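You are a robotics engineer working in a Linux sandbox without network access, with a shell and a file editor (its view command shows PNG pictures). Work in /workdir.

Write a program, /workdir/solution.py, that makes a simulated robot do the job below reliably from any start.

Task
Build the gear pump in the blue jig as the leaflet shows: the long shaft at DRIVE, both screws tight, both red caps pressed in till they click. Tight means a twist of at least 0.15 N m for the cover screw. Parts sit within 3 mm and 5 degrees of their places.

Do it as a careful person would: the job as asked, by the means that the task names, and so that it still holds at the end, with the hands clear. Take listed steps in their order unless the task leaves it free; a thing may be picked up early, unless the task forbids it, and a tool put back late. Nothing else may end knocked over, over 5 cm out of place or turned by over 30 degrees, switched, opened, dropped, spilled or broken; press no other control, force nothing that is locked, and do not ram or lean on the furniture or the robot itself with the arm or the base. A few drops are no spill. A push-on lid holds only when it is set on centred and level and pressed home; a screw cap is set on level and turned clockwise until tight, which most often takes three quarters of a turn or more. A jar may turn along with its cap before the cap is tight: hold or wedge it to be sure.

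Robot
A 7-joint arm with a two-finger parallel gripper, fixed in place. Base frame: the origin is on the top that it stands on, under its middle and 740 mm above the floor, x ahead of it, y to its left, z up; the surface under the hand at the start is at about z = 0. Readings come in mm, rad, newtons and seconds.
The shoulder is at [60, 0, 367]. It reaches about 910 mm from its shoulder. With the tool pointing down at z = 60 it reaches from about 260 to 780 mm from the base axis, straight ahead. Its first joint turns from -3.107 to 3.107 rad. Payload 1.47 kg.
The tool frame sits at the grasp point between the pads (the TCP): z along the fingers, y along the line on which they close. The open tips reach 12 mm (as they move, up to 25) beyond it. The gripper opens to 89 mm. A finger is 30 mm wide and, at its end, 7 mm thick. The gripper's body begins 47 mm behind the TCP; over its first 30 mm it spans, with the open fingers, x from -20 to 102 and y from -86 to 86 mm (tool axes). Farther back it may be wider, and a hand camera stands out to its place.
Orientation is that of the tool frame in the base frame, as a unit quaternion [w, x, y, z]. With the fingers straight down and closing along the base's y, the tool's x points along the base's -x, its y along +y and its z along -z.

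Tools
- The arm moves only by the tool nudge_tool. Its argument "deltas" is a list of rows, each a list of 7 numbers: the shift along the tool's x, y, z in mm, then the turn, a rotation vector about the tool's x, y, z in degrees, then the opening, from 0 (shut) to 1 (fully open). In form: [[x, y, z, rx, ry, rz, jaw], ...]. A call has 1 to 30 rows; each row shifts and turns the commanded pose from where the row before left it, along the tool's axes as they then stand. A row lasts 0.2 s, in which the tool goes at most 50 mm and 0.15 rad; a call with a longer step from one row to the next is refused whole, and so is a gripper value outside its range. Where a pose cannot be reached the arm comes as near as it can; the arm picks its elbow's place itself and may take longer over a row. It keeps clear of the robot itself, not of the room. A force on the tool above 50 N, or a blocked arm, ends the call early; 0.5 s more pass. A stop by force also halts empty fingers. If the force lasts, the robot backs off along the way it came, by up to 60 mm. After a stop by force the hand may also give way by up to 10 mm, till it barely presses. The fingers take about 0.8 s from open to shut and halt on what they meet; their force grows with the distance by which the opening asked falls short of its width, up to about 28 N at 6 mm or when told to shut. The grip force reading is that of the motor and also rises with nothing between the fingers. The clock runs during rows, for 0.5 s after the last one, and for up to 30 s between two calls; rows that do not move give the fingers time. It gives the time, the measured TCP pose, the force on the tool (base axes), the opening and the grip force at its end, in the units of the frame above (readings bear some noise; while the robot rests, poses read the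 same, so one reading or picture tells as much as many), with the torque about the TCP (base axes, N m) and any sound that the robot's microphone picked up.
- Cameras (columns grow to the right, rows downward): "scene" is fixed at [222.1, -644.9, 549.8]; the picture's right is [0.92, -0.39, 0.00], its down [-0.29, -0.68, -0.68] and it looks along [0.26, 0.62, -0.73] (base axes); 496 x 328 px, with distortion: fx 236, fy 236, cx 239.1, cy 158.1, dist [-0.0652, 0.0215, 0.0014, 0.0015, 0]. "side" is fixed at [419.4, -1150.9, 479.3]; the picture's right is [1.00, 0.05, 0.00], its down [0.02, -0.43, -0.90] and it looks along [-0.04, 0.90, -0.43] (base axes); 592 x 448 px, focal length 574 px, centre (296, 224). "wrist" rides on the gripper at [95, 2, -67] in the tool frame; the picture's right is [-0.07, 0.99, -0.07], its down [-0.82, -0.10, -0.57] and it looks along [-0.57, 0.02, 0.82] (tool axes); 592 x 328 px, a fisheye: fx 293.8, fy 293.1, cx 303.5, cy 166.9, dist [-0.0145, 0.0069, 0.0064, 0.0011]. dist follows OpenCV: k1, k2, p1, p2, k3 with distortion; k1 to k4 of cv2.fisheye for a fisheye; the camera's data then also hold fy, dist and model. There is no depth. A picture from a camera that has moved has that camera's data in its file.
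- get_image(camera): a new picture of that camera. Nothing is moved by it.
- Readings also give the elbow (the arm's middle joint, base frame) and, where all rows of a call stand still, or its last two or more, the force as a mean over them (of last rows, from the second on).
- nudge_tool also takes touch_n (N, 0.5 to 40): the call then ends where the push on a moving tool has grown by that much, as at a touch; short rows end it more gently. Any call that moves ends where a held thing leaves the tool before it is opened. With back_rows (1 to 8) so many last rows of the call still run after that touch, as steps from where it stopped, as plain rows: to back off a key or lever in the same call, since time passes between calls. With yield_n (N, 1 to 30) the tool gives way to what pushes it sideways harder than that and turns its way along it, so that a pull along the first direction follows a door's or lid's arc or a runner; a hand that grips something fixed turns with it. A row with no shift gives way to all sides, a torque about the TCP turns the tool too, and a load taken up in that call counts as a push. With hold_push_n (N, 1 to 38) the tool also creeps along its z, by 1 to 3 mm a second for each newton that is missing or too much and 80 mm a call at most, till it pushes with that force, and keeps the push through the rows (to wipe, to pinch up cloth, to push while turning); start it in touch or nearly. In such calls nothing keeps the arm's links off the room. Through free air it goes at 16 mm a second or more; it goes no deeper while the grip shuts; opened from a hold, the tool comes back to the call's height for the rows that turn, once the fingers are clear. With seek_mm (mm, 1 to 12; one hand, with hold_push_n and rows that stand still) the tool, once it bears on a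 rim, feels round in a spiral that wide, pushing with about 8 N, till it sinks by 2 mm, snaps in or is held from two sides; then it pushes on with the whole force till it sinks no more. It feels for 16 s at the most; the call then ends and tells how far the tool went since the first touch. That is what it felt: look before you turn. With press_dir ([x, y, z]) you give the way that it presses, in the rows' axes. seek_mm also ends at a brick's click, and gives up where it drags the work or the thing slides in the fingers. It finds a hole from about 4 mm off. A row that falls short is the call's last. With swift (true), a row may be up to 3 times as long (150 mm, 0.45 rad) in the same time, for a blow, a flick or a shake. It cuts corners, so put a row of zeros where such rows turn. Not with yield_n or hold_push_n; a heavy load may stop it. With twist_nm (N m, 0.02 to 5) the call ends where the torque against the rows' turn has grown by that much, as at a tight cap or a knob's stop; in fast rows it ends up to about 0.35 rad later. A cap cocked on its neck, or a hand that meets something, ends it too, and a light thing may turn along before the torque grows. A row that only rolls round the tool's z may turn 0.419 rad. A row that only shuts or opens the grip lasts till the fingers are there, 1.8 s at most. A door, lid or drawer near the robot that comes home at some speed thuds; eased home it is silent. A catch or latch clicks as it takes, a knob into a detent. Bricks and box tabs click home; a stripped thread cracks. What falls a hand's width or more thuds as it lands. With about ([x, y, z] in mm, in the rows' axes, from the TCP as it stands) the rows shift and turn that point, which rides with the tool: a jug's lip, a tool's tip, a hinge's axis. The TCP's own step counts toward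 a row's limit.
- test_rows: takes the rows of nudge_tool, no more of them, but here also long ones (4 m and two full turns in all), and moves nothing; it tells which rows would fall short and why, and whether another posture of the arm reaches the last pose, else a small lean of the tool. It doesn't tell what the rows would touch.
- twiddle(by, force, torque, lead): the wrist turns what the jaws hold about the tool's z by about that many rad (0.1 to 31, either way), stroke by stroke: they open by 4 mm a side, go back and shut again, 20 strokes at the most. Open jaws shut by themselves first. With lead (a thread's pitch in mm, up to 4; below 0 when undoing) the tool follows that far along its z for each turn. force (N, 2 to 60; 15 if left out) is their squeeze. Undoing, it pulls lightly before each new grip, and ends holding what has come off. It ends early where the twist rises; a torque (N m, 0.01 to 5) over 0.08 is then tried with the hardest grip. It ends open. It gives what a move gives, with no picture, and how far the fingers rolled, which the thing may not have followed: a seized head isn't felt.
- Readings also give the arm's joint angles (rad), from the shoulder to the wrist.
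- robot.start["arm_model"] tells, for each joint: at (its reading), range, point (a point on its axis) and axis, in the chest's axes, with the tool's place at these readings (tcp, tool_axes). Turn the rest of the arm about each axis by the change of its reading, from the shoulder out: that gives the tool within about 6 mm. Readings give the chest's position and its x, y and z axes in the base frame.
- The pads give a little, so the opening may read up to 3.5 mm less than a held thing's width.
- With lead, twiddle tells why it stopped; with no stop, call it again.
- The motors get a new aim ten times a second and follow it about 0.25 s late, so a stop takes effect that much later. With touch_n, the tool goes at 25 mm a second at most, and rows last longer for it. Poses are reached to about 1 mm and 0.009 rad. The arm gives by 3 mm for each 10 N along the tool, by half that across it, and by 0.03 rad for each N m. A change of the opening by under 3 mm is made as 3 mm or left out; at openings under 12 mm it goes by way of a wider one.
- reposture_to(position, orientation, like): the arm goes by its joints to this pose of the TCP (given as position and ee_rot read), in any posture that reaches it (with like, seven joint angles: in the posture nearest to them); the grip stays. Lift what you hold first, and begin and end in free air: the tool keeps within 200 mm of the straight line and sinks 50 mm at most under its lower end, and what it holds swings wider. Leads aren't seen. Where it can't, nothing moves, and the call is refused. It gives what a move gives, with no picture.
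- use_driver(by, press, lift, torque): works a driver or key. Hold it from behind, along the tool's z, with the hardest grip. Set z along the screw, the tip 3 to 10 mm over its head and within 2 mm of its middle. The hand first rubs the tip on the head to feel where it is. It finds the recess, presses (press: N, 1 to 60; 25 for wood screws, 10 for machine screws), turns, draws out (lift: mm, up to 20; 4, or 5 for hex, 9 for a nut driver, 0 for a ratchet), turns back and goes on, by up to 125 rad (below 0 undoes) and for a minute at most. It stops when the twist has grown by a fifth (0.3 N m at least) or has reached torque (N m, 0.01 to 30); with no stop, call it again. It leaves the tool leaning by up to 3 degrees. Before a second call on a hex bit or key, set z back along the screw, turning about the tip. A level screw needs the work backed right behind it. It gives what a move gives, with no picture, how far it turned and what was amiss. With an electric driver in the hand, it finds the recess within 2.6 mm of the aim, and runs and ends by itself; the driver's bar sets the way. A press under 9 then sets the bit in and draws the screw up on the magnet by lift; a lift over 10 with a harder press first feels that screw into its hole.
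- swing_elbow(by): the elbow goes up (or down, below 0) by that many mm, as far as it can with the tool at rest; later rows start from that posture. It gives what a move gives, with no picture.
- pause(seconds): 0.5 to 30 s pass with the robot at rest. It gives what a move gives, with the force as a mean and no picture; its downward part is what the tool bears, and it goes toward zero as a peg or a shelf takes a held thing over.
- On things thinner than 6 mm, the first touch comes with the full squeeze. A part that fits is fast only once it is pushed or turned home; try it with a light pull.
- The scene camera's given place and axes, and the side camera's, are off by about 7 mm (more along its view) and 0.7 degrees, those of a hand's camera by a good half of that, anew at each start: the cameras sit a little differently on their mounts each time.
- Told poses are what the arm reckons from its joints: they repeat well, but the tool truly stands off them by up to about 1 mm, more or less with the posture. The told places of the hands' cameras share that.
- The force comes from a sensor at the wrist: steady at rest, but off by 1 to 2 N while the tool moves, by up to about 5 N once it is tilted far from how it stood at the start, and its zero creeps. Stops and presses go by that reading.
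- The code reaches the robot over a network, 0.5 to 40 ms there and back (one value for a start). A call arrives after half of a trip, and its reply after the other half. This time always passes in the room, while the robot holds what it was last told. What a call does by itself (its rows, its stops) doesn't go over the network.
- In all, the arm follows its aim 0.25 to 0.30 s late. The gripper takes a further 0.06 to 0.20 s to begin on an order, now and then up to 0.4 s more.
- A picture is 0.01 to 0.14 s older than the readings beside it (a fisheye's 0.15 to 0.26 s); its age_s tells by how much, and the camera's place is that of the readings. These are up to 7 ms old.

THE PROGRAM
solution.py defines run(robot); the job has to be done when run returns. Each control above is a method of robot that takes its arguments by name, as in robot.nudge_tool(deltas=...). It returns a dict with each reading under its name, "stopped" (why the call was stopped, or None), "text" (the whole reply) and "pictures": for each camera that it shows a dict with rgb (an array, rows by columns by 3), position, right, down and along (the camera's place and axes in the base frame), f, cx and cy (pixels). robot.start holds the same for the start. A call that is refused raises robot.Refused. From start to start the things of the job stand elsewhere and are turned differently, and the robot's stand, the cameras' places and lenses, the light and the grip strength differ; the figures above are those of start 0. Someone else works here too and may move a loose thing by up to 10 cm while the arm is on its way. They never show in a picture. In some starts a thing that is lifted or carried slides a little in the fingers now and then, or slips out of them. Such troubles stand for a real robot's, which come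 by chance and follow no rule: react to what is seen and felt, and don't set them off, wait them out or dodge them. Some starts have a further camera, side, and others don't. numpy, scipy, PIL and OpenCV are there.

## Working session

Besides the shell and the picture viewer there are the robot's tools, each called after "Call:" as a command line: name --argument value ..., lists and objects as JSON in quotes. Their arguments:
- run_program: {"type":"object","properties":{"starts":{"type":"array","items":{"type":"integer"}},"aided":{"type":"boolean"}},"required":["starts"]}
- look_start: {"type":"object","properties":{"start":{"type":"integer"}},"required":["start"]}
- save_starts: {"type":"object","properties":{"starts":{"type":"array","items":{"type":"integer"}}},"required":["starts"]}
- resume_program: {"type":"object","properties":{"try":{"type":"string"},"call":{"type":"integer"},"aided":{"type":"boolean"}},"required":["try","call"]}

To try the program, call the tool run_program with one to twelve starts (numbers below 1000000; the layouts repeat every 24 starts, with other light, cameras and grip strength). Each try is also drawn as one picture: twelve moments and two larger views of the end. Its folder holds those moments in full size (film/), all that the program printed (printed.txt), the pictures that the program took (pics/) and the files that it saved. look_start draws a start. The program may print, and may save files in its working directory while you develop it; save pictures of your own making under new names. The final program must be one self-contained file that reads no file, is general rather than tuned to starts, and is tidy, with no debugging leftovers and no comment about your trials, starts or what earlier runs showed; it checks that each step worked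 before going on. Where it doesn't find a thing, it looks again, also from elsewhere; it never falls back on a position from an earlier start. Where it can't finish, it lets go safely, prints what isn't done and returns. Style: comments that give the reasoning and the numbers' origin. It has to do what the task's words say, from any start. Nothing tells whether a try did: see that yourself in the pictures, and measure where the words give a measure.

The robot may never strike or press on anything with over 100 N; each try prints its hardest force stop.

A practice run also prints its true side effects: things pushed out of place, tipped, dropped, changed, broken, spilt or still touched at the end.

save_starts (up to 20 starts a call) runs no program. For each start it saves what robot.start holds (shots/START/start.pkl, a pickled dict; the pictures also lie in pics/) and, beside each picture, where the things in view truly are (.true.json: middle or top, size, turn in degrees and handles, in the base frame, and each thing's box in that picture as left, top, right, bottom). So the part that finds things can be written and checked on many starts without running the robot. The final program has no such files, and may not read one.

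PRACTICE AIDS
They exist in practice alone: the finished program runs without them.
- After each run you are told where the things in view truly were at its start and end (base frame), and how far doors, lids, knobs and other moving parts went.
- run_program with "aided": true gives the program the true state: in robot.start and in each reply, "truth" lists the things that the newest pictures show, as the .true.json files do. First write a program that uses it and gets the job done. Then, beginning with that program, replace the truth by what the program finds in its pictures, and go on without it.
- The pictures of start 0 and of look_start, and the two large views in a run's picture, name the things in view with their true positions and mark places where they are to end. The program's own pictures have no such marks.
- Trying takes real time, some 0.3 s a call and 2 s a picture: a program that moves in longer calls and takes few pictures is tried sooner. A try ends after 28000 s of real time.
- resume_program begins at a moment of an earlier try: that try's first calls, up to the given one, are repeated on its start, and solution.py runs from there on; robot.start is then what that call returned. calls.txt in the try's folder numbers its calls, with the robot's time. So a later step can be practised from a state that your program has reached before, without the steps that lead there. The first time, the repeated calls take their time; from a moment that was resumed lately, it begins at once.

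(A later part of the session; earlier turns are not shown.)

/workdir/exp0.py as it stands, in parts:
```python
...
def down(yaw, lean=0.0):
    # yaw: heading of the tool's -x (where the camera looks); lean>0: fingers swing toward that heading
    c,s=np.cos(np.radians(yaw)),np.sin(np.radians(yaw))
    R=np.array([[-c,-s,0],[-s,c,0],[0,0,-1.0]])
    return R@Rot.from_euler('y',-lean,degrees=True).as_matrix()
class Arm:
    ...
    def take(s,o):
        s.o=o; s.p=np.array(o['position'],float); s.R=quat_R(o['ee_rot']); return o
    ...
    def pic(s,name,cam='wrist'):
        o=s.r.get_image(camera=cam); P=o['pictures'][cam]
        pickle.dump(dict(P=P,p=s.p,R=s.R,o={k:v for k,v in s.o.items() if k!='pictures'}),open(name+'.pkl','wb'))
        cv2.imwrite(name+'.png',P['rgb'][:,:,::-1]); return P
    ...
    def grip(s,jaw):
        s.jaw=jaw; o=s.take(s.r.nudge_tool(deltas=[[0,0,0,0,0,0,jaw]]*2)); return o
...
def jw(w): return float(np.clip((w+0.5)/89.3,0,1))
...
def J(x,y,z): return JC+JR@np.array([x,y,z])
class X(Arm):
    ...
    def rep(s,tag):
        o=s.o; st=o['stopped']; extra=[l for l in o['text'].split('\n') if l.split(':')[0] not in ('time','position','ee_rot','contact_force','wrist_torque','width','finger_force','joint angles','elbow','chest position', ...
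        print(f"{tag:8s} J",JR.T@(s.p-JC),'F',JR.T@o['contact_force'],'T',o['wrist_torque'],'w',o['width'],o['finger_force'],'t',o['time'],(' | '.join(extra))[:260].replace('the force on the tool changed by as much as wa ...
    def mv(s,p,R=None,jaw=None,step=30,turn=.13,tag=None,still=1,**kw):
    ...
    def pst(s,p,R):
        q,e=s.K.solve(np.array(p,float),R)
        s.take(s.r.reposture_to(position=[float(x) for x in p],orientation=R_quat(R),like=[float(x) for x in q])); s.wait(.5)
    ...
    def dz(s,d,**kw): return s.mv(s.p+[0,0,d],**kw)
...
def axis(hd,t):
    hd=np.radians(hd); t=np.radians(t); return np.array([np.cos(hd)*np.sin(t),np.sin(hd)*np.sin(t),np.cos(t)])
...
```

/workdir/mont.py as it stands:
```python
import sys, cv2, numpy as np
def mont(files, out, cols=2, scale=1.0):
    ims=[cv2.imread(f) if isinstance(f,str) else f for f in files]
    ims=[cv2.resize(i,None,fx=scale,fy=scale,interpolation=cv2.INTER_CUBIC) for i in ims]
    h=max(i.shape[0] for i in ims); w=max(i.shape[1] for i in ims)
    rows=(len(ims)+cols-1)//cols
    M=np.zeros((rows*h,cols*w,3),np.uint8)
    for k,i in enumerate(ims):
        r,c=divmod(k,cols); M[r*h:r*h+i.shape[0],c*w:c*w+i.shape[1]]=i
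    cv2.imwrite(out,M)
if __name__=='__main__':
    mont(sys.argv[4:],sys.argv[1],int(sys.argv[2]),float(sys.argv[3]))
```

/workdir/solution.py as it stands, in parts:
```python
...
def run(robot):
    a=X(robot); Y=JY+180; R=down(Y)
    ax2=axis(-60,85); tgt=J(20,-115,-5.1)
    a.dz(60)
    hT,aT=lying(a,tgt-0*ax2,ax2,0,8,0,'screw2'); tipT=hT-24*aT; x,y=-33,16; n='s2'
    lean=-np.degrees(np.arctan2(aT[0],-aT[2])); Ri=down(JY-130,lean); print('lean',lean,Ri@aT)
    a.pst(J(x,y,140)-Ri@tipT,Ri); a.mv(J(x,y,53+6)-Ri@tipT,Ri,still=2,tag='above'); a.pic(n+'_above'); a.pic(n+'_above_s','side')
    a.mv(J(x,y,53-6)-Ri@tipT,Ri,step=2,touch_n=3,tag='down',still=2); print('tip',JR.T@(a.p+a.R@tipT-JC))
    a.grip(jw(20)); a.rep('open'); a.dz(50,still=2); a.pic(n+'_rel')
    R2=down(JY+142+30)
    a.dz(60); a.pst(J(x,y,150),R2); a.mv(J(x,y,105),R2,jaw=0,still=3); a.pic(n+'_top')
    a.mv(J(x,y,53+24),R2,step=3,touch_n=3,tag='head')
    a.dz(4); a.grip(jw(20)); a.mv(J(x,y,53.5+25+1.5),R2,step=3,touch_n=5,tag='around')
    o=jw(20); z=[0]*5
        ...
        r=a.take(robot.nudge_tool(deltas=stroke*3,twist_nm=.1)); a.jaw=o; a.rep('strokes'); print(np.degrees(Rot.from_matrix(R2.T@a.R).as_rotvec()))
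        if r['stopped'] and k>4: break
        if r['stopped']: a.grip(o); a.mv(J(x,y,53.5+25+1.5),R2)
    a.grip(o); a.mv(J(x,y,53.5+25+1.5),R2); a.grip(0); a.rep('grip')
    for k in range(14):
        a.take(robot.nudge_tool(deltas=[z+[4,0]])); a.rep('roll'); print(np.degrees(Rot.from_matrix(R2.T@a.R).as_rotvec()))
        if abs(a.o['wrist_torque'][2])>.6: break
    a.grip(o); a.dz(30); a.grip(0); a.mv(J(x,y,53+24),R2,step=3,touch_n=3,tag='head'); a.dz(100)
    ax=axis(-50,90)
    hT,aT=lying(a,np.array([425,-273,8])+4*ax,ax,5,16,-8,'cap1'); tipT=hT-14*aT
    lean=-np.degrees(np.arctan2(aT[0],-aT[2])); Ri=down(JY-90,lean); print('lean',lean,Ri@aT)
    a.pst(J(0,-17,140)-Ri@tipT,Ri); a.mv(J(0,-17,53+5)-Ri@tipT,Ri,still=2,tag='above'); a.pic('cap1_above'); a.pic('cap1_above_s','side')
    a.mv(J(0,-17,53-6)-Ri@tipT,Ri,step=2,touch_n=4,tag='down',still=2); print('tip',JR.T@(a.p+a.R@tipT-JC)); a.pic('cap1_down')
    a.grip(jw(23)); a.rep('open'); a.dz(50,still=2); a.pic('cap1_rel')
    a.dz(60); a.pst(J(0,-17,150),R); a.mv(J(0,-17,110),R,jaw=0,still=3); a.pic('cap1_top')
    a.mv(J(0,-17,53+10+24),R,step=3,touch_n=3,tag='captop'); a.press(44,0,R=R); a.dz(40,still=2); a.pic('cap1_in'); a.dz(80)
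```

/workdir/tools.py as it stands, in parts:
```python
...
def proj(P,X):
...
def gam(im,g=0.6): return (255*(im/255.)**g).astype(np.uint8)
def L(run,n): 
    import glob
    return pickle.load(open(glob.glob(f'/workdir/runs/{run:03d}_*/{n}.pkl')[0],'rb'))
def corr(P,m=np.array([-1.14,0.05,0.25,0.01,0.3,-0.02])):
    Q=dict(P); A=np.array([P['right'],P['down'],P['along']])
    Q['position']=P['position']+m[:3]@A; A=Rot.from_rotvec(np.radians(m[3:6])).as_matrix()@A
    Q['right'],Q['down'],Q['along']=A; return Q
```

View /workdir/v/a.png

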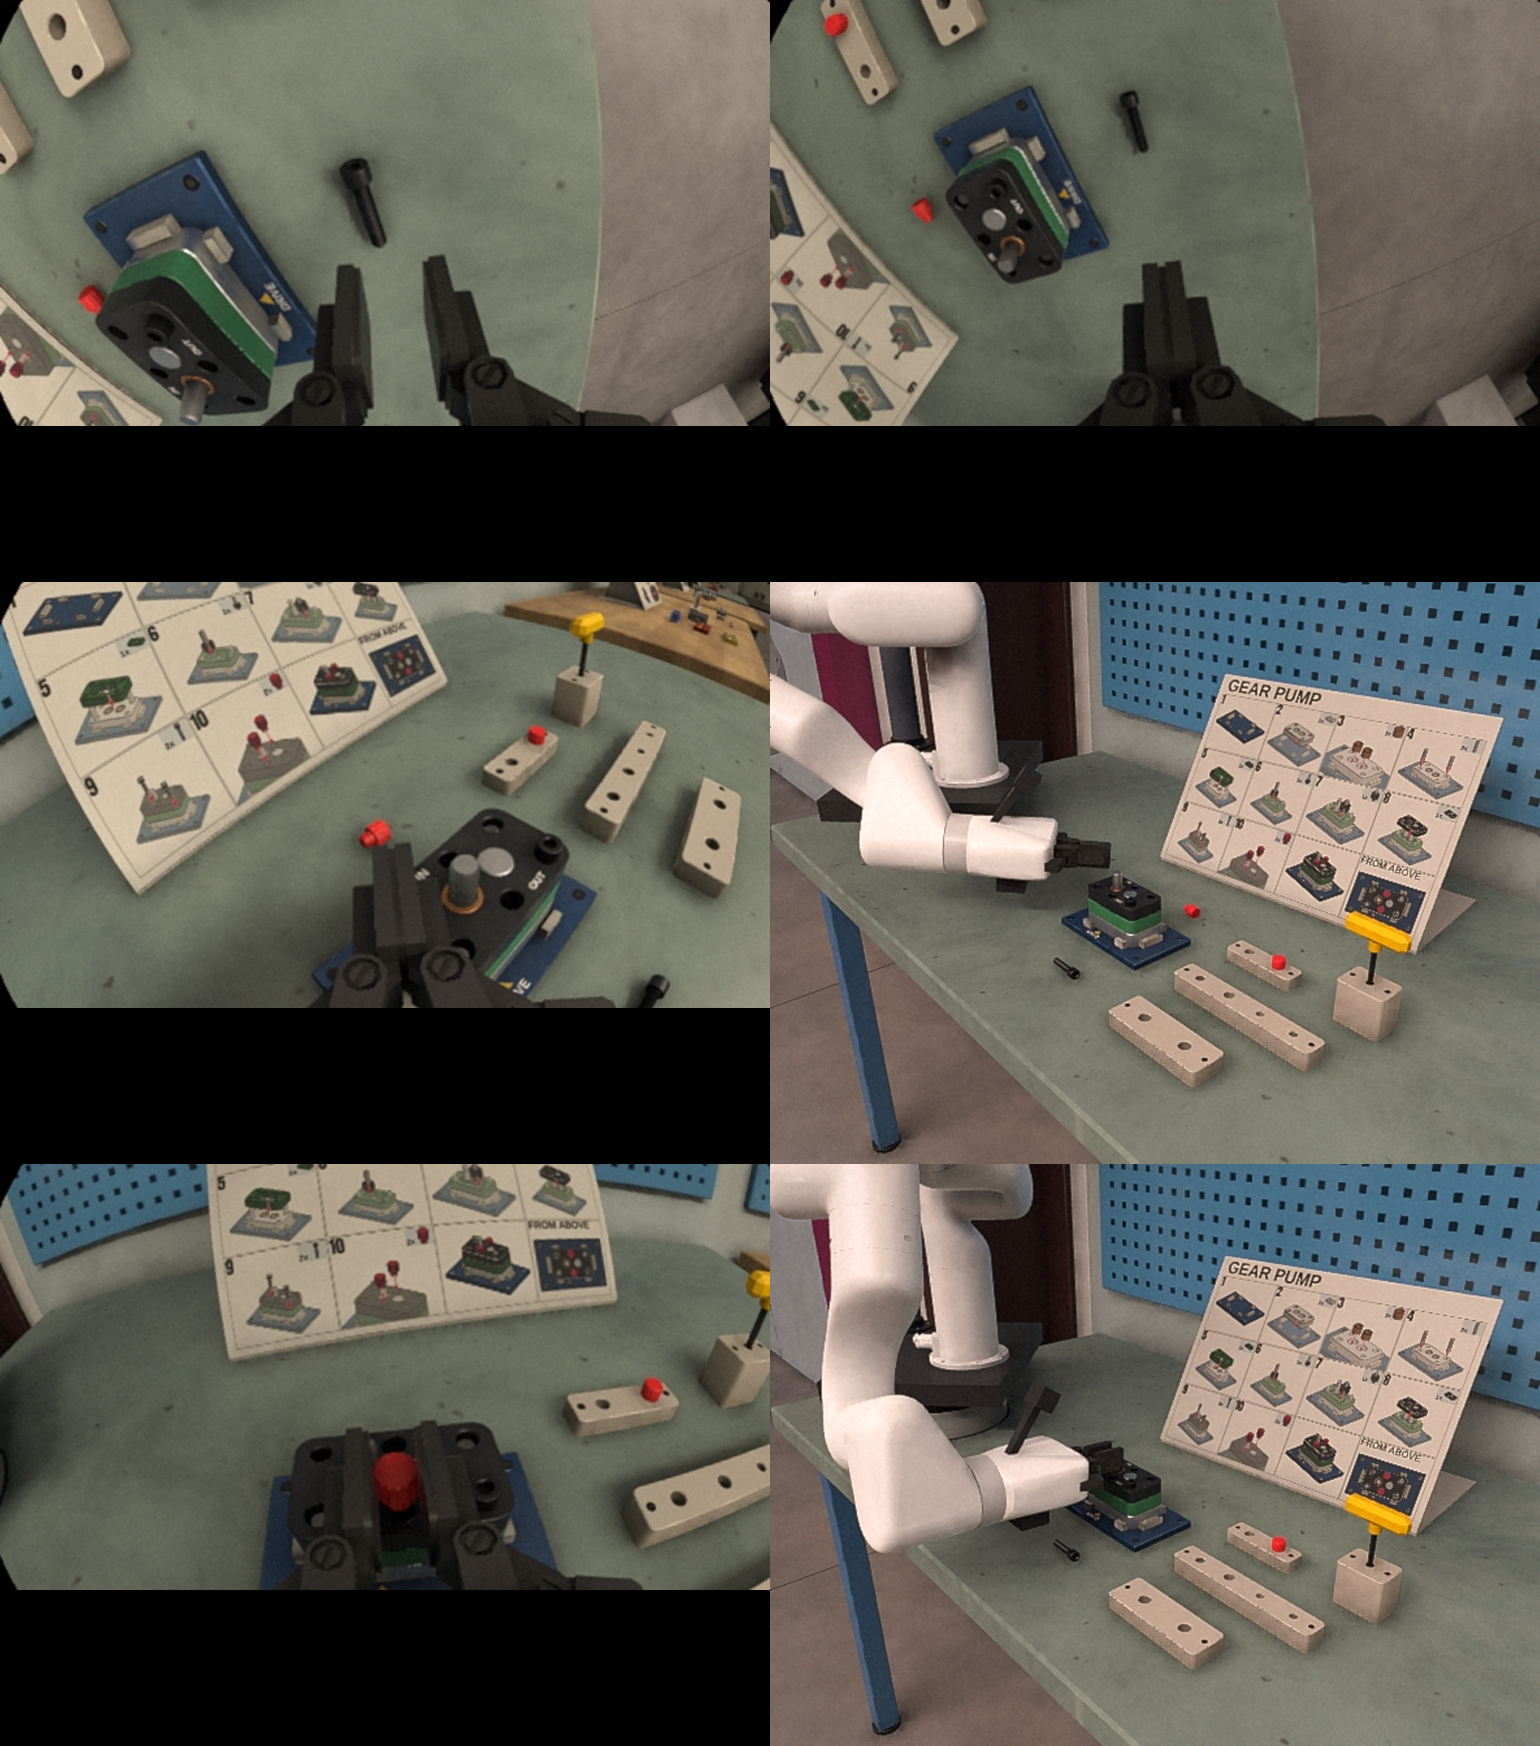

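View /workdir/v/b.png

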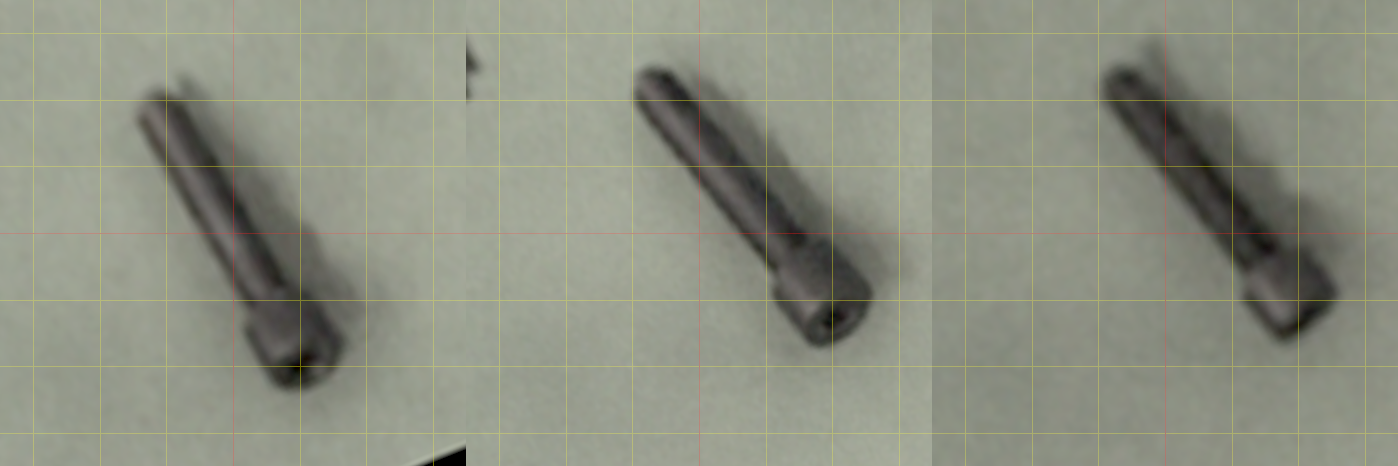

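```bash
cd /workdir; python3 - <<'E'
s=open('solution.py').read()
s=s.replace("ax2=axis(-60,85); tgt=J(20,-115,-5.1)","ax2=axis(-53,85); tgt=np.array([278,-417,4.9])-1*ax2")
s=s.replace("tipT=hT-24*aT","tipT=hT-23*aT")
s=s[:s.index("    ax=axis(-50,90)")]
s=s.replace("    lean=-np","    if a.o['width']<3: return\n    lean=-np",1)
s+='''    x,y=33,-16; R2=R
    a.mv(J(x,y,120),R2,jaw=o); a.mv(J(x,y,53.5+25+1),R2,step=4,touch_n=5); a.grip(0); a.rep('grip')
    for k in range(8):
        a.take(robot.nudge_tool(deltas=[z+[3,0]])); a.rep('roll'); print(np.degrees(Rot.from_matrix(R2.T@a.R).as_rotvec()))
        if abs(a.o['wrist_torque'][2])>.6: break
    a.grip(o); a.dz(60)
'''
open('solution.py','w').write(s)
E
```

```text
(no output)
```

Call:
resume_program --try "014_start0" --call 350

```text
start 0: the program ran to its end; ended at 742 s after 74 calls; force stops 0; side effects: none; picture: runs/016_start0/film.png
truly, at the start (base frame, mm): pump end plate middle [342.0, -153.0, 9.0], turned 149.0 degrees; pump housing middle [196.0, -393.0, 9.0], turned -89.0 degrees; drive gear middle [283.0, -495.0, 34.0], turned 156.0 degrees; idler gear middle [419.0, -570.0, 27.0], turned -46.0 degrees; pump cover middle [159.0, -193.0, 9.0], turned -30.0 degrees; bearing bush middle [317.0, -226.0, 7.0], turned 28.0 degrees; pump dowel middle [435.0, -456.0, 25.0], turned -46.0 degrees; bearing bush middle [330.0, -565.0, 7.0], turned -9.0 degrees; pump dowel middle [466.0, -488.0, 25.0], turned -46.0 degrees; cover screw middle [445.0, -400.0, 5.0], turned -140.0 degrees; cover screw middle [480.0, -621.0, 5.0], turned 113.0 degrees; port cap middle [425.0, -273.0, 8.0], turned 129.0 degrees; port cap middle [525.0, -420.0, 18.0], turned -46.0 degrees;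 leaflet middle [598.0, -152.0, 132.0], turned -40.0 degrees; yellow hex key middle [608.0, -500.0, 62.0], turned -46.0 degrees
truly, at the end (base frame, mm): pump end plate middle [340.0, -328.0, 19.0], turned 133.0 degrees; pump housing middle [340.0, -328.0, 37.0], turned -47.0 degrees; drive gear middle [332.0, -318.0, 50.0], turned 155.0 degrees; pump cover middle [340.0, -328.0, 55.0], turned -46.0 degrees; pump dowel middle [375.0, -341.0, 36.0], turned -48.0 degrees; cover screw middle [351.0, -363.0, 46.0], turned -130.0 degrees; cover screw middle [449.0, -207.0, 5.0], turned -156.0 degrees; port cap middle [425.0, -273.0, 8.0], turned 129.0 degrees; port cap middle [525.0, -420.0, 18.0], turned -46.0 degrees; yellow hex key middle [608.0, -500.0, 62.0], turned -46.0 degrees; leaflet middle [598.0, -152.0, 132.0], turned -40.0 degrees
.2 ] F [0.34 0.64 0.6 ] T [0.0, 0.12, -0.02] w 0.0 22.9 t 712.1 
[-0.05 -0.1  11.87]
roll     J [-33.08  16.26  80.  ] F [-0.14 -0.    0.4 ] T [0.03, -0.01, -0.02] w 0.0 22.3 t 712.8 
[-0.05 -0.1  16.07]
roll     J [-32.94  16.4   80.  ] F [0.  0.  0.4] T [0.03, -0.01, -0.02] w 0.0 23.2 t 713.6 
[-0.05 -0.1  19.85]
roll     J [-32.92  15.56  80.  ] F [-0.07  0.07  0.1 ] T [0.02, 0.01, -0.02] w 0.0 22.6 t 714.3 
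[ 0.05 -0.16 24.25]
roll     J [-33.01  16.19  80.  ] F [0.14 0.   0.5 ] T [0.04, 0.02, -0.02] w 0.0 22.5 t 715.0 
[ 0.05 -0.16 28.16]
roll     J [-32.93  15.84  79.9 ] F [-0.35 -0.36  0.1 ] T [0.02, -0.08, -0.02] w 0.0 22.4 t 715.7 
[ 0.05 -0.16 32.14]
roll     J [-32.93  15.84  79.9 ] F [0.13 0.29 0.7 ] T [0.01, 0.05, -0.02] w 0.0 23.1 t 716.5 
[ 0.05 -0.16 36.02]
roll     J [-33.07  15.84  79.6 ] F [0.28 0.15 0.4 ] T [0.04, 0.06, -0.03] w 0.0 22.4 t 717.2 
[ 0.05 -0.16 40.32]
roll     J [-33.28  15.76  79.5 ] F [ 0.13  0.29 -0.1 ] T [0.01, 0.07, -0.02] w 0.0 22.9 t 717.9 
[ 0.05 -0.16 43.98]
roll     J [-32.93  15.84  80.1 ] F [-0.14 -0.    0.3 ] T [0.01, 0.0, -0.02] w 0.0 23.1 t 718.6 
[ 0.05 -0.16 48.04]
roll     J [-32.93  15.84  80.1 ] F [-0.08  0.35  0.1 ] T [-0.01, 0.05, -0.02] w 0.0 22.6 t 719.3 
[ 0.05 -0.16 52.21]
roll     J [-32.93  15.84  80.  ] F [-0.07  0.07  0.  ] T [0.0, 0.01, -0.02] w 0.0 23.0 t 720.1 
[ 0.05 -0.16 56.06]
head     J [-32.73  16.34  76.4 ] F [0.07 0.07 0.4 ] T [0.03, 0.02, -0.02] w 0.0 22.3 t 726.8 
grip     J [ 32.8  -16.12  79.3 ] F [ 0.1 -1.2  0.8] T [0.0, 0.08, 0.01] w 12.4 27.7 t 733.8 
roll     J [ 32.65 -16.13  79.4 ] F [ 0.02 -0.71  0.6 ] T [0.01, 0.02, 0.17] w 12.4 27.4 t 734.6 
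[-0.11  0.05  2.37]
roll     J [ 32.65 -16.13  79.4 ] F [ 0.21 -0.07  0.7 ] T [-0.02, 0.06, 0.16] w 12.4 28.7 t 735.3 
[-0.11  0.05  5.65]
roll     J [ 32.73 -16.2   79.4 ] F [ 0.37 -0.63  0.7 ] T [0.02, 0.03, 0.15] w 12.8 27.8 t 736.0 
[-0.21  0.09  8.62]
roll     J [ 32.66 -16.27  79.4 ] F [-0.14 -0.    0.7 ] T [0.03, -0.01, 0.13] w 12.8 28.0 t 736.7 
[-0.11  0.05 11.85]
roll     J [ 32.94 -16.26  79.4 ] F [-1.25 -1.16  1.2 ] T [0.05, 0.13, 0.1] w 13.2 27.7 t 737.5 
[-0.15 -0.06 14.72]
roll     J [ 33.5  -16.11  79.7 ] F [ 0.23 -0.77  0.4 ] T [0.02, 0.06, 0.1] w 13.2 28.2 t 738.2 
[-0.36  0.03 17.46]
roll     J [ 33.57 -16.18  79.7 ] F [0.21 0.08 0.4 ] T [0.03, 0.06, 0.1] w 13.2 27.5 t 738.9 
[-0.21  0.09 20.7 ]
roll     J [ 33.5  -16.11  79.7 ] F [ 0.69 -2.18  0.6 ] T [-0.04, 0.04, 0.07] w 13.2 27.6 t 739.6 
[-0.32  0.14 23.59]
```

```bash
cd /workdir/runs/016_start0; cat printed.txt | tr '\n' '~' | sed 's/~\[/ [/g' | tr '~' '\n' | cut -c1-260
```

```text
table    J [  20.95 -105.23   15.1 ] F [-0.07 -0.07  1.  ] T [0.03, 0.0, -0.02] w 20.0 0.0 t 580.9 stopped in row 17: TOUCH
grip     J [  21.1  -105.23   16.  ] F [0.42 0.15 0.4 ] T [0.06, 0.07, -0.02] w 6.0 27.3 t 583.3 
head in tool [-0.66  1.18 21.18] axis [ 1.   -0.   -0.09]
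lifted   J [  20.81 -105.23  176.  ] F [ 0.   -0.14  0.1 ] T [0.04, -0.01, -0.02] w 6.0 27.2 t 586.6 
lean -84.89794795284963 [-0.  0.  1.]
above    J [-47.75   1.78  84.4 ] F [ 0.36 -0.35  0.4 ] T [0.0, 0.11, 0.02] w 6.0 27.9 t 592.9 
down     J [-47.14   0.1   72.4 ] F [-0.13 -0.43  0.8 ] T [-0.01, 0.16, -0.04] w 6.0 27.4 t 595.1 
tip [-32.53  15.33  46.89]
open     J [-47.14   0.1   72.3 ] F [ 0.15 -0.56  0.7 ] T [0.0, 0.15, 0.02] w 20.0 0.0 t 596.4 
head     J [-33.01  16.05  76.7 ] F [-0.15  0.56  0.4 ] T [-0.05, 0.06, -0.02] w 0.0 22.8 t 608.1 
around   J [-32.52  16.27  79.6 ] F [0.14 0.   0.5 ] T [0.03, 0.01, -0.03] w 20.0 0.0 t 611.2 
strokes  J [-32.23  16.    79.6 ] F [0.2  0.36 0.7 ] T [0.01, 0.07, -0.03] w 20.0 0.0 t 621.0  [ 0.36 -0.05 -0.04]
strokes  J [-32.44  16.06  79.2 ] F [0.35 0.22 0.3 ] T [0.03, 0.07, -0.02] w 20.0 0.0 t 630.5  [ 0.05 -0.15  0.11]
strokes  J [-32.72  15.91  79.5 ] F [0.21 0.22 0.  ] T [0.02, 0.04, -0.02] w 20.0 0.1 t 639.9  [-0.05 -0.1  -0.04]
strokes  J [-32.37  15.99  79.8 ] F [ 0.14 -0.14  0.4 ] T [0.05, 0.0, -0.02] w 20.0 0.0 t 649.5  [-0.05 -0.1  -0.04]
strokes  J [-32.8   16.12  80.  ] F [0.  0.  0.2] T [0.02, 0.01, -0.02] w 20.0 0.0 t 659.0  [-0.1  -0.2  -0.14]
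strokes  J [-33.42  15.76  79.7 ] F [0.28 0.01 0.8 ] T [0.04, 0.05, -0.02] w 20.0 0.0 t 668.6  [ 0.36 -0.31 -0.14]
strokes  J [-32.8   16.41  79.6 ] F [-0.14 -0.    0.3 ] T [0.01, -0.01, -0.02] w 20.0 0.1 t 678.0  [-0.1  -0.2  -0.14]
strokes  J [-32.74  16.62  79.4 ] F [-0.14 -0.    0.4 ] T [0.0, -0.01, -0.02] w 20.0 0.1 t 687.6  [-0.1  -0.2   0.21]
strokes  J [-32.65  15.99  79.5 ] F [-0.14 -0.    0.5 ] T [0.02, 0.0, -0.02] w 20.0 0.1 t 697.2  [ 0.    0.   -0.04]
strokes  J [-33.    15.77  79.5 ] F [0.21 0.08 0.1 ] T [0.03, 0.04, -0.03] w 20.0 0.1 t 706.8  [-0.05 -0.1  -0.04]
grip     J [-32.86  15.91  80.3 ] F [-0.07  0.07  0.3 ] T [0.01, 0.0, -0.02] w 0.0 22.5 t 709.9 
roll     J [-32.86  15.91  80.3 ] F [-0.36  0.35 -0.1 ] T [-0.04, 0.0, -0.02] w 0.0 22.8 t 710.7  [-0.05 -0.1   4.21]
roll     J [-32.86  15.91  80.2 ] F [ 0.21 -0.07  0.5 ] T [0.05, 0.03, -0.02] w 0.0 22.9 t 711.4  [-0.05 -0.1   7.96]
roll     J [-32.86  16.05  80.2 ] F [0.34 0.64 0.6 ] T [0.0, 0.12, -0.02] w 0.0 22.9 t 712.1  [-0.05 -0.1  11.87]
roll     J [-33.08  16.26  80.  ] F [-0.14 -0.    0.4 ] T [0.03, -0.01, -0.02] w 0.0 22.3 t 712.8  [-0.05 -0.1  16.07]
roll     J [-32.94  16.4   80.  ] F [0.  0.  0.4] T [0.03, -0.01, -0.02] w 0.0 23.2 t 713.6  [-0.05 -0.1  19.85]
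roll     J [-32.92  15.56  80.  ] F [-0.07  0.07  0.1 ] T [0.02, 0.01, -0.02] w 0.0 22.6 t 714.3  [ 0.05 -0.16 24.25]
roll     J [-33.01  16.19  80.  ] F [0.14 0.   0.5 ] T [0.04, 0.02, -0.02] w 0.0 22.5 t 715.0  [ 0.05 -0.16 28.16]
roll     J [-32.93  15.84  79.9 ] F [-0.35 -0.36  0.1 ] T [0.02, -0.08, -0.02] w 0.0 22.4 t 715.7  [ 0.05 -0.16 32.14]
roll     J [-32.93  15.84  79.9 ] F [0.13 0.29 0.7 ] T [0.01, 0.05, -0.02] w 0.0 23.1 t 716.5  [ 0.05 -0.16 36.02]
roll     J [-33.07  15.84  79.6 ] F [0.28 0.15 0.4 ] T [0.04, 0.06, -0.03] w 0.0 22.4 t 717.2  [ 0.05 -0.16 40.32]
roll     J [-33.28  15.76  79.5 ] F [ 0.13  0.29 -0.1 ] T [0.01, 0.07, -0.02] w 0.0 22.9 t 717.9  [ 0.05 -0.16 43.98]
roll     J [-32.93  15.84  80.1 ] F [-0.14 -0.    0.3 ] T [0.01, 0.0, -0.02] w 0.0 23.1 t 718.6  [ 0.05 -0.16 48.04]
roll     J [-32.93  15.84  80.1 ] F [-0.08  0.35  0.1 ] T [-0.01, 0.05, -0.02] w 0.0 22.6 t 719.3  [ 0.05 -0.16 52.21]
roll     J [-32.93  15.84  80.  ] F [-0.07  0.07  0.  ] T [0.0, 0.01, -0.02] w 0.0 23.0 t 720.1  [ 0.05 -0.16 56.06]
head     J [-32.73  16.34  76.4 ] F [0.07 0.07 0.4 ] T [0.03, 0.02, -0.02] w 0.0 22.3 t 726.8 
grip     J [ 32.8  -16.12  79.3 ] F [ 0.1 -1.2  0.8] T [0.0, 0.08, 0.01] w 12.4 27.7 t 733.8 
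roll     J [ 32.65 -16.13  79.4 ] F [ 0.02 -0.71  0.6 ] T [0.01, 0.02, 0.17] w 12.4 27.4 t 734.6  [-0.11  0.05  2.37]
roll     J [ 32.65 -16.13  79.4 ] F [ 0.21 -0.07  0.7 ] T [-0.02, 0.06, 0.16] w 12.4 28.7 t 735.3  [-0.11  0.05  5.65]
roll     J [ 32.73 -16.2   79.4 ] F [ 0.37 -0.63  0.7 ] T [0.02, 0.03, 0.15] w 12.8 27.8 t 736.0  [-0.21  0.09  8.62]
roll     J [ 32.66 -16.27  79.4 ] F [-0.14 -0.    0.7 ] T [0.03, -0.01, 0.13] w 12.8 28.0 t 736.7  [-0.11  0.05 11.85]
roll     J [ 32.94 -16.26  79.4 ] F [-1.25 -1.16  1.2 ] T [0.05, 0.13, 0.1] w 13.2 27.7 t 737.5  [-0.15 -0.06 14.72]
roll     J [ 33.5  -16.11  79.7 ] F [ 0.23 -0.77  0.4 ] T [0.02, 0.06, 0.1] w 13.2 28.2 t 738.2  [-0.36  0.03 17.46]
roll     J [ 33.57 -16.18  79.7 ] F [0.21 0.08 0.4 ] T [0.03, 0.06, 0.1] w 13.2 27.5 t 738.9  [-0.21  0.09 20.7 ]
roll     J [ 33.5  -16.11  79.7 ] F [ 0.69 -2.18  0.6 ] T [-0.04, 0.04, 0.07] w 13.2 27.6 t 739.6  [-0.32  0.14 23.59]
```

```bash
cd /workdir; cat >> tools.py <<'E'
def view(run,n,curves=[],box=(220,150,400,328),k=4):
    from exp0 import tip
    d=L(run,n); P=corr(d['P']); im=gam(P['rgb'][:,:,::-1],.45)[box[1]:box[3],box[0]:box[2]]
    im=cv2.resize(im,None,fx=k,fy=k,interpolation=cv2.INTER_CUBIC); w=d['o']['width']; t=tip(w)
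    curves=list(curves)+[np.array([[15,s*w/2,t-30],[15,s*w/2,t],[-15,s*w/2,t],[-15,s*w/2,t-30]]) for s in(-1,1)]
    for c in curves:
        q=(proj(P,d['p']+c@d['R'].T)-box[:2]+.5)*k-.5; cv2.polylines(im,[np.int32(q)],False,(0,255,255),1)
    return im
def circ(c,a,r):
    a=np.array(a,float); u=np.cross(a,[0,1,0]); u/=np.linalg.norm(u); v=np.cross(a,u); t=np.linspace(0,6.283,30)[:,None]; return c+r*(np.cos(t)*u+np.sin(t)*v)
E
cat > t1.py <<'E'
from tools import *
from mont import mont
h=np.array([-.66,0,21.2]); a=np.array([.996,0,-.087])
c=[circ(h+25*a,a,6.5),circ(h+17*a,a,6.5),circ(h-23*a,a,4)]
ims=[view(16,'screw2_held',c),view(16,'s2_above',c),cv2.resize(gam(cv2.imread('runs/016_start0/s2_above_s.png'))[150:328,160:340],None,fx=4,fy=4,interpolation=cv2.INTER_CUBIC),cv2.resize(gam(cv2.imread('runs/016_start0/s2_rel.png')),None,fx=1.2,fy=1.2)]
mont(ims,'v/a.png',2)
E
python3 t1.py
```

```text
(no output)
```

View /workdir/v/a.png

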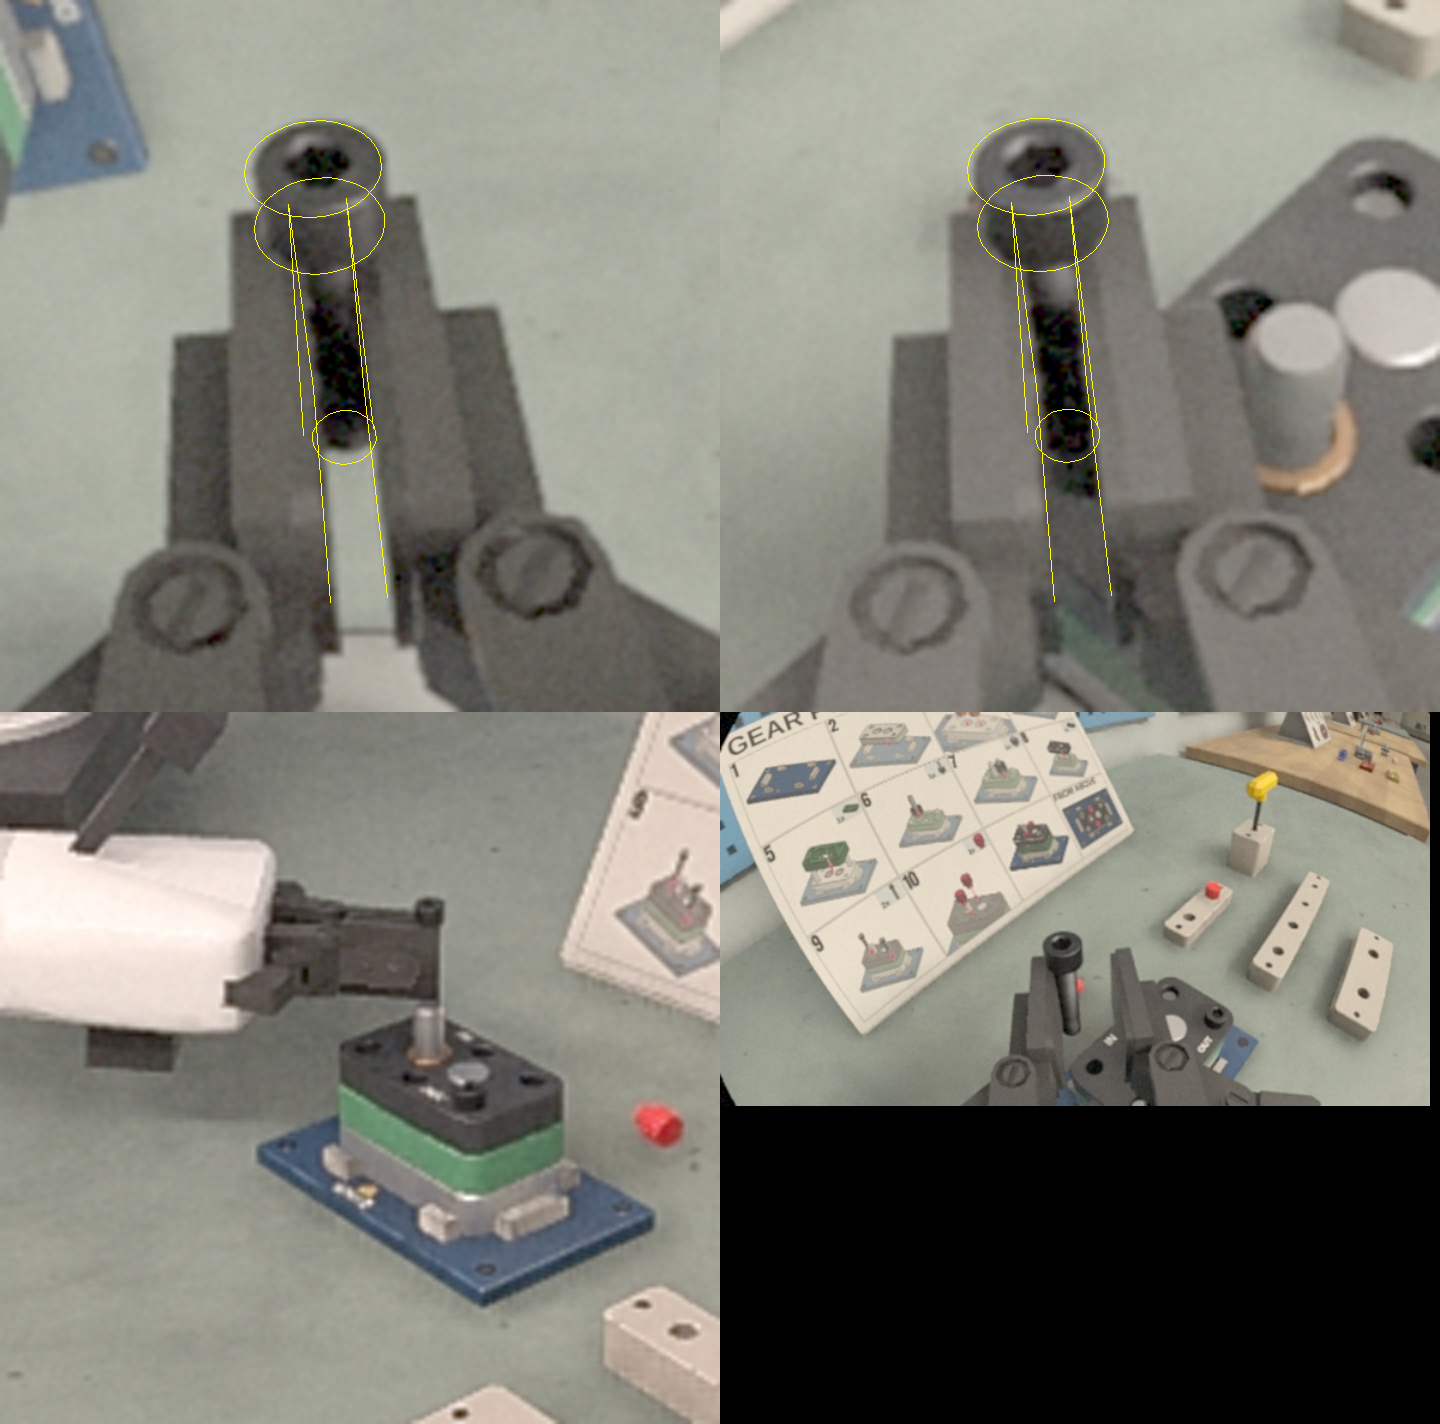

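```bash
cd /workdir; cat > solution.py <<'E'
import sys; sys.path.insert(0,'/workdir')
from exp0 import *
def run(robot):
    a=X(robot); a.dz(100); zh=60
    Rk=down(134,-8); hc=np.array([608.4,-500,108]); p=hc-Rk[:,2]*15
    a.pst(p+[0,0,80],Rk); a.mv(p+[0,0,45],Rk,jaw=jw(36),still=3)
    a.mv(p,Rk,step=5,touch_n=6); a.grip(0); a.rep('key grip'); pk,Rk=a.p,a.R
    tipT=a.R.T@(np.array([608.4,-500,4])-a.p); aT=a.R.T@[0,0,-1.]; print(tipT,aT); tipT[1]=0; aT[1]=0
    a.dz(70,step=10,still=2); a.pic('key_held'); a.dz(40); a.rep('lifted')
    Rs=down(134+60,-np.degrees(np.arctan2(-aT[0],aT[2]))); print(Rs@aT)
    def t(): print('   tip',JR.T@(a.p+a.R@tipT-JC),np.degrees(Rot.from_matrix(a.R@Rs.T).as_rotvec()))
    a.mv(J(33,-16,110)-Rs@tipT,Rs)
    for n,(dx,dy) in enumerate([(0,0),(1.5,0),(0,-2.5)]):
        a.mv(J(32.7+dx,-16.2+dy,zh+4)-Rs@tipT,Rs,still=2); t()
        if n==0: a.pic('key_above')
        a.mv(J(32.7+dx,-16.2+dy,zh-7)-Rs@tipT,Rs,step=1.5,touch_n=3,tag='key down',still=2); t()
        for k in range(9):
            o=a.take(robot.nudge_tool(deltas=[[0,0,0,*map(float,aT*2),0]]*5,about=[float(x) for x in tipT],hold_push_n=5,press_dir=[float(x) for x in aT],twist_nm=.2)); a.rep('turn'); t()
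            if o['stopped'] or abs(o['wrist_torque'][2])>.2: break
        for k in range(8):
            if abs(a.o['wrist_torque'][2])>.3+.1*n: break
            o=a.take(robot.nudge_tool(deltas=[[0,0,0,*map(float,aT*1),0]],about=[float(x) for x in tipT])); a.rep('tight'); t()
        o=a.take(robot.nudge_tool(deltas=[[0,0,0,*map(float,aT*-3),0]],about=[float(x) for x in tipT])); a.rep('ease'); t()
        a.dz(12,step=4,tag='out',still=2); a.pic('key_out%d'%n)
    a.dz(60,step=10); a.mv(pk+[0,0,110],Rk); a.mv(pk+[0,0,60],Rk,still=2); a.pic('key_back'); a.mv(pk-[0,0,2],Rk,step=4,touch_n=4,tag='key home'); print(a.p-pk); a.grip(jw(36)); a.dz(70)
E
```

```text
(no output)
```

Call:
resume_program --try "014_start0" --call 350

```text
start 0: the program ran to its end; ended at 671 s after 81 calls; force stops 0; side effects: none; picture: runs/017_start0/film.png
truly, at the start (base frame, mm): pump end plate middle [342.0, -153.0, 9.0], turned 149.0 degrees; pump housing middle [196.0, -393.0, 9.0], turned -89.0 degrees; drive gear middle [283.0, -495.0, 34.0], turned 156.0 degrees; idler gear middle [419.0, -570.0, 27.0], turned -46.0 degrees; pump cover middle [159.0, -193.0, 9.0], turned -30.0 degrees; bearing bush middle [317.0, -226.0, 7.0], turned 28.0 degrees; pump dowel middle [435.0, -456.0, 25.0], turned -46.0 degrees; bearing bush middle [330.0, -565.0, 7.0], turned -9.0 degrees; pump dowel middle [466.0, -488.0, 25.0], turned -46.0 degrees; cover screw middle [445.0, -400.0, 5.0], turned -140.0 degrees; cover screw middle [480.0, -621.0, 5.0], turned 113.0 degrees; port cap middle [425.0, -273.0, 8.0], turned 129.0 degrees; port cap middle [525.0, -420.0, 18.0], turned -46.0 degrees; leaflet middle [598.0, -152.0, 132.0], turned -40.0 degrees;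 yellow hex key middle [608.0, -500.0, 62.0], turned -46.0 degrees
truly, at the end (base frame, mm): pump end plate middle [340.0, -328.0, 19.0], turned 133.0 degrees; pump housing middle [340.0, -328.0, 37.0], turned -47.0 degrees; drive gear middle [332.0, -318.0, 50.0], turned 155.0 degrees; pump cover middle [340.0, -328.0, 55.0], turned -47.0 degrees; cover screw middle [351.0, -363.0, 46.0], turned -136.0 degrees; cover screw middle [278.0, -416.0, 5.0], turned 40.0 degrees; port cap middle [425.0, -273.0, 8.0], turned 129.0 degrees; port cap middle [525.0, -420.0, 18.0], turned -46.0 degrees; yellow hex key middle [610.0, -501.0, 62.0], turned -6.0 degrees; leaflet middle [598.0, -152.0, 132.0], turned -40.0 degrees
 644.8 
   tip [ 32.7  -18.03  62.5 ] [-0.01  0.3  -9.75]
turn     J [ 32.57 -18.53 181.9 ] F [-2.91  0.57  5.4 ] T [0.32, 0.21, -0.02] w 18.0 28.1 t 646.3 
   tip [ 32.8  -17.85  62.6 ] [  0.15   0.43 -19.85]
turn     J [ 31.87 -19.12 182.  ] F [-3.21  0.99  6.1 ] T [0.35, 0.27, -0.03] w 18.0 28.5 t 647.9 
   tip [ 32.5 -17.9  62.7] [  0.36   0.16 -29.99]
turn     J [ 31.28 -17.86 181.9 ] F [-2.06  0.59  4.3 ] T [0.25, 0.1, -0.03] w 18.0 28.3 t 649.4 
   tip [ 32.26 -17.48  62.6 ] [  0.03   0.21 -39.84]
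turn     J [ 31.21 -18.07 179.2 ] F [-1.31  1.67  0.  ] T [0.19, -0.1, -0.03] w 18.0 27.8 t 650.9 
   tip [ 32.25 -17.56  59.9 ] [  0.19   0.15 -49.95]
turn     J [ 32.05 -17.77 178.2 ] F [-0.15  0.28  0.  ] T [0.16, 0.03, 0.01] w 18.0 28.2 t 652.6 stopped in row 5: the torque grew by the amount asked; the commanded pose is now the measured one
   tip [ 32.14 -17.64  58.89] [  0.24   0.66 -58.17]
tight    J [ 32.12 -17.41 178.2 ] F [0.05 1.06 0.1 ] T [-0.01, 0.1, 0.18] w 18.0 27.4 t 653.3 
   tip [ 32.28 -17.39  58.9 ] [  0.19   0.64 -59.01]
tight    J [ 31.9  -17.21 178.2 ] F [-0.86  0.55  1.1 ] T [0.04, 0.07, 0.25] w 18.0 27.8 t 654.0 
   tip [ 31.73 -17.44  58.9 ] [  0.12   0.84 -60.04]
tight    J [ 30.91 -17.37 178.3 ] F [0.05 0.78 0.4 ] T [0.02, 0.08, 0.28] w 18.0 28.0 t 654.7 
   tip [ 31.71 -17.32  59.  ] [  0.13   0.33 -61.01]
tight    J [ 31.63 -17.92 178.1 ] F [-0.3   0.56  0.7 ] T [-0.03, -0.02, 0.29] w 18.0 27.8 t 655.5 
   tip [ 32.04 -17.35  58.8 ] [  0.45   0.44 -62.28]
tight    J [ 31.55 -17.57 178.1 ] F [-0.23  0.77  0.3 ] T [-0.04, 0.01, 0.3] w 18.0 28.2 t 656.2 
   tip [ 31.84 -17.19  58.8 ] [  0.38   0.53 -63.16]
tight    J [ 31.61 -17.07 178.3 ] F [-0.15  0.28  0.4 ] T [0.04, 0.0, 0.32] w 18.0 27.5 t 656.9 
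   tip [ 31.85 -17.05  59.  ] [  0.22   0.6  -64.41]
tight    J [ 31.61 -16.93 178.3 ] F [-0.01  0.42  0.1 ] T [0.02, 0.0, 0.33] w 18.0 28.4 t 657.6 
   tip [ 32.04 -17.23  59.  ] [  0.04   0.54 -65.34]
tight    J [ 31.6  -16.65 178.3 ] F [0.19 0.78 0.1 ] T [-0.01, 0.02, 0.35] w 18.0 28.1 t 658.4 
   tip [ 32.12 -17.06  59.  ] [ -0.02   0.51 -66.11]
ease     J [ 31.76 -17.35 178.2 ] F [ 0.28  0.29 -0.3 ] T [0.04, 0.05, -0.02] w 18.0 27.5 t 659.3 
   tip [ 32.05 -16.88  58.9 ] [  0.42   0.52 -63.77]
out      J [ 31.56 -17.85 189.8 ] F [-0.    0.14 -0.3 ] T [0.01, 0.02, -0.03] w 18.0 27.9 t 660.8 
key home J [308.17  76.34 162.7 ] F [-0.15  0.42  1.1 ] T [0.03, 0.09, -0.03] w 18.0 27.8 t 668.5 stopped in row 5: TOUCH
[ 0.7  0.5 49.4]
```

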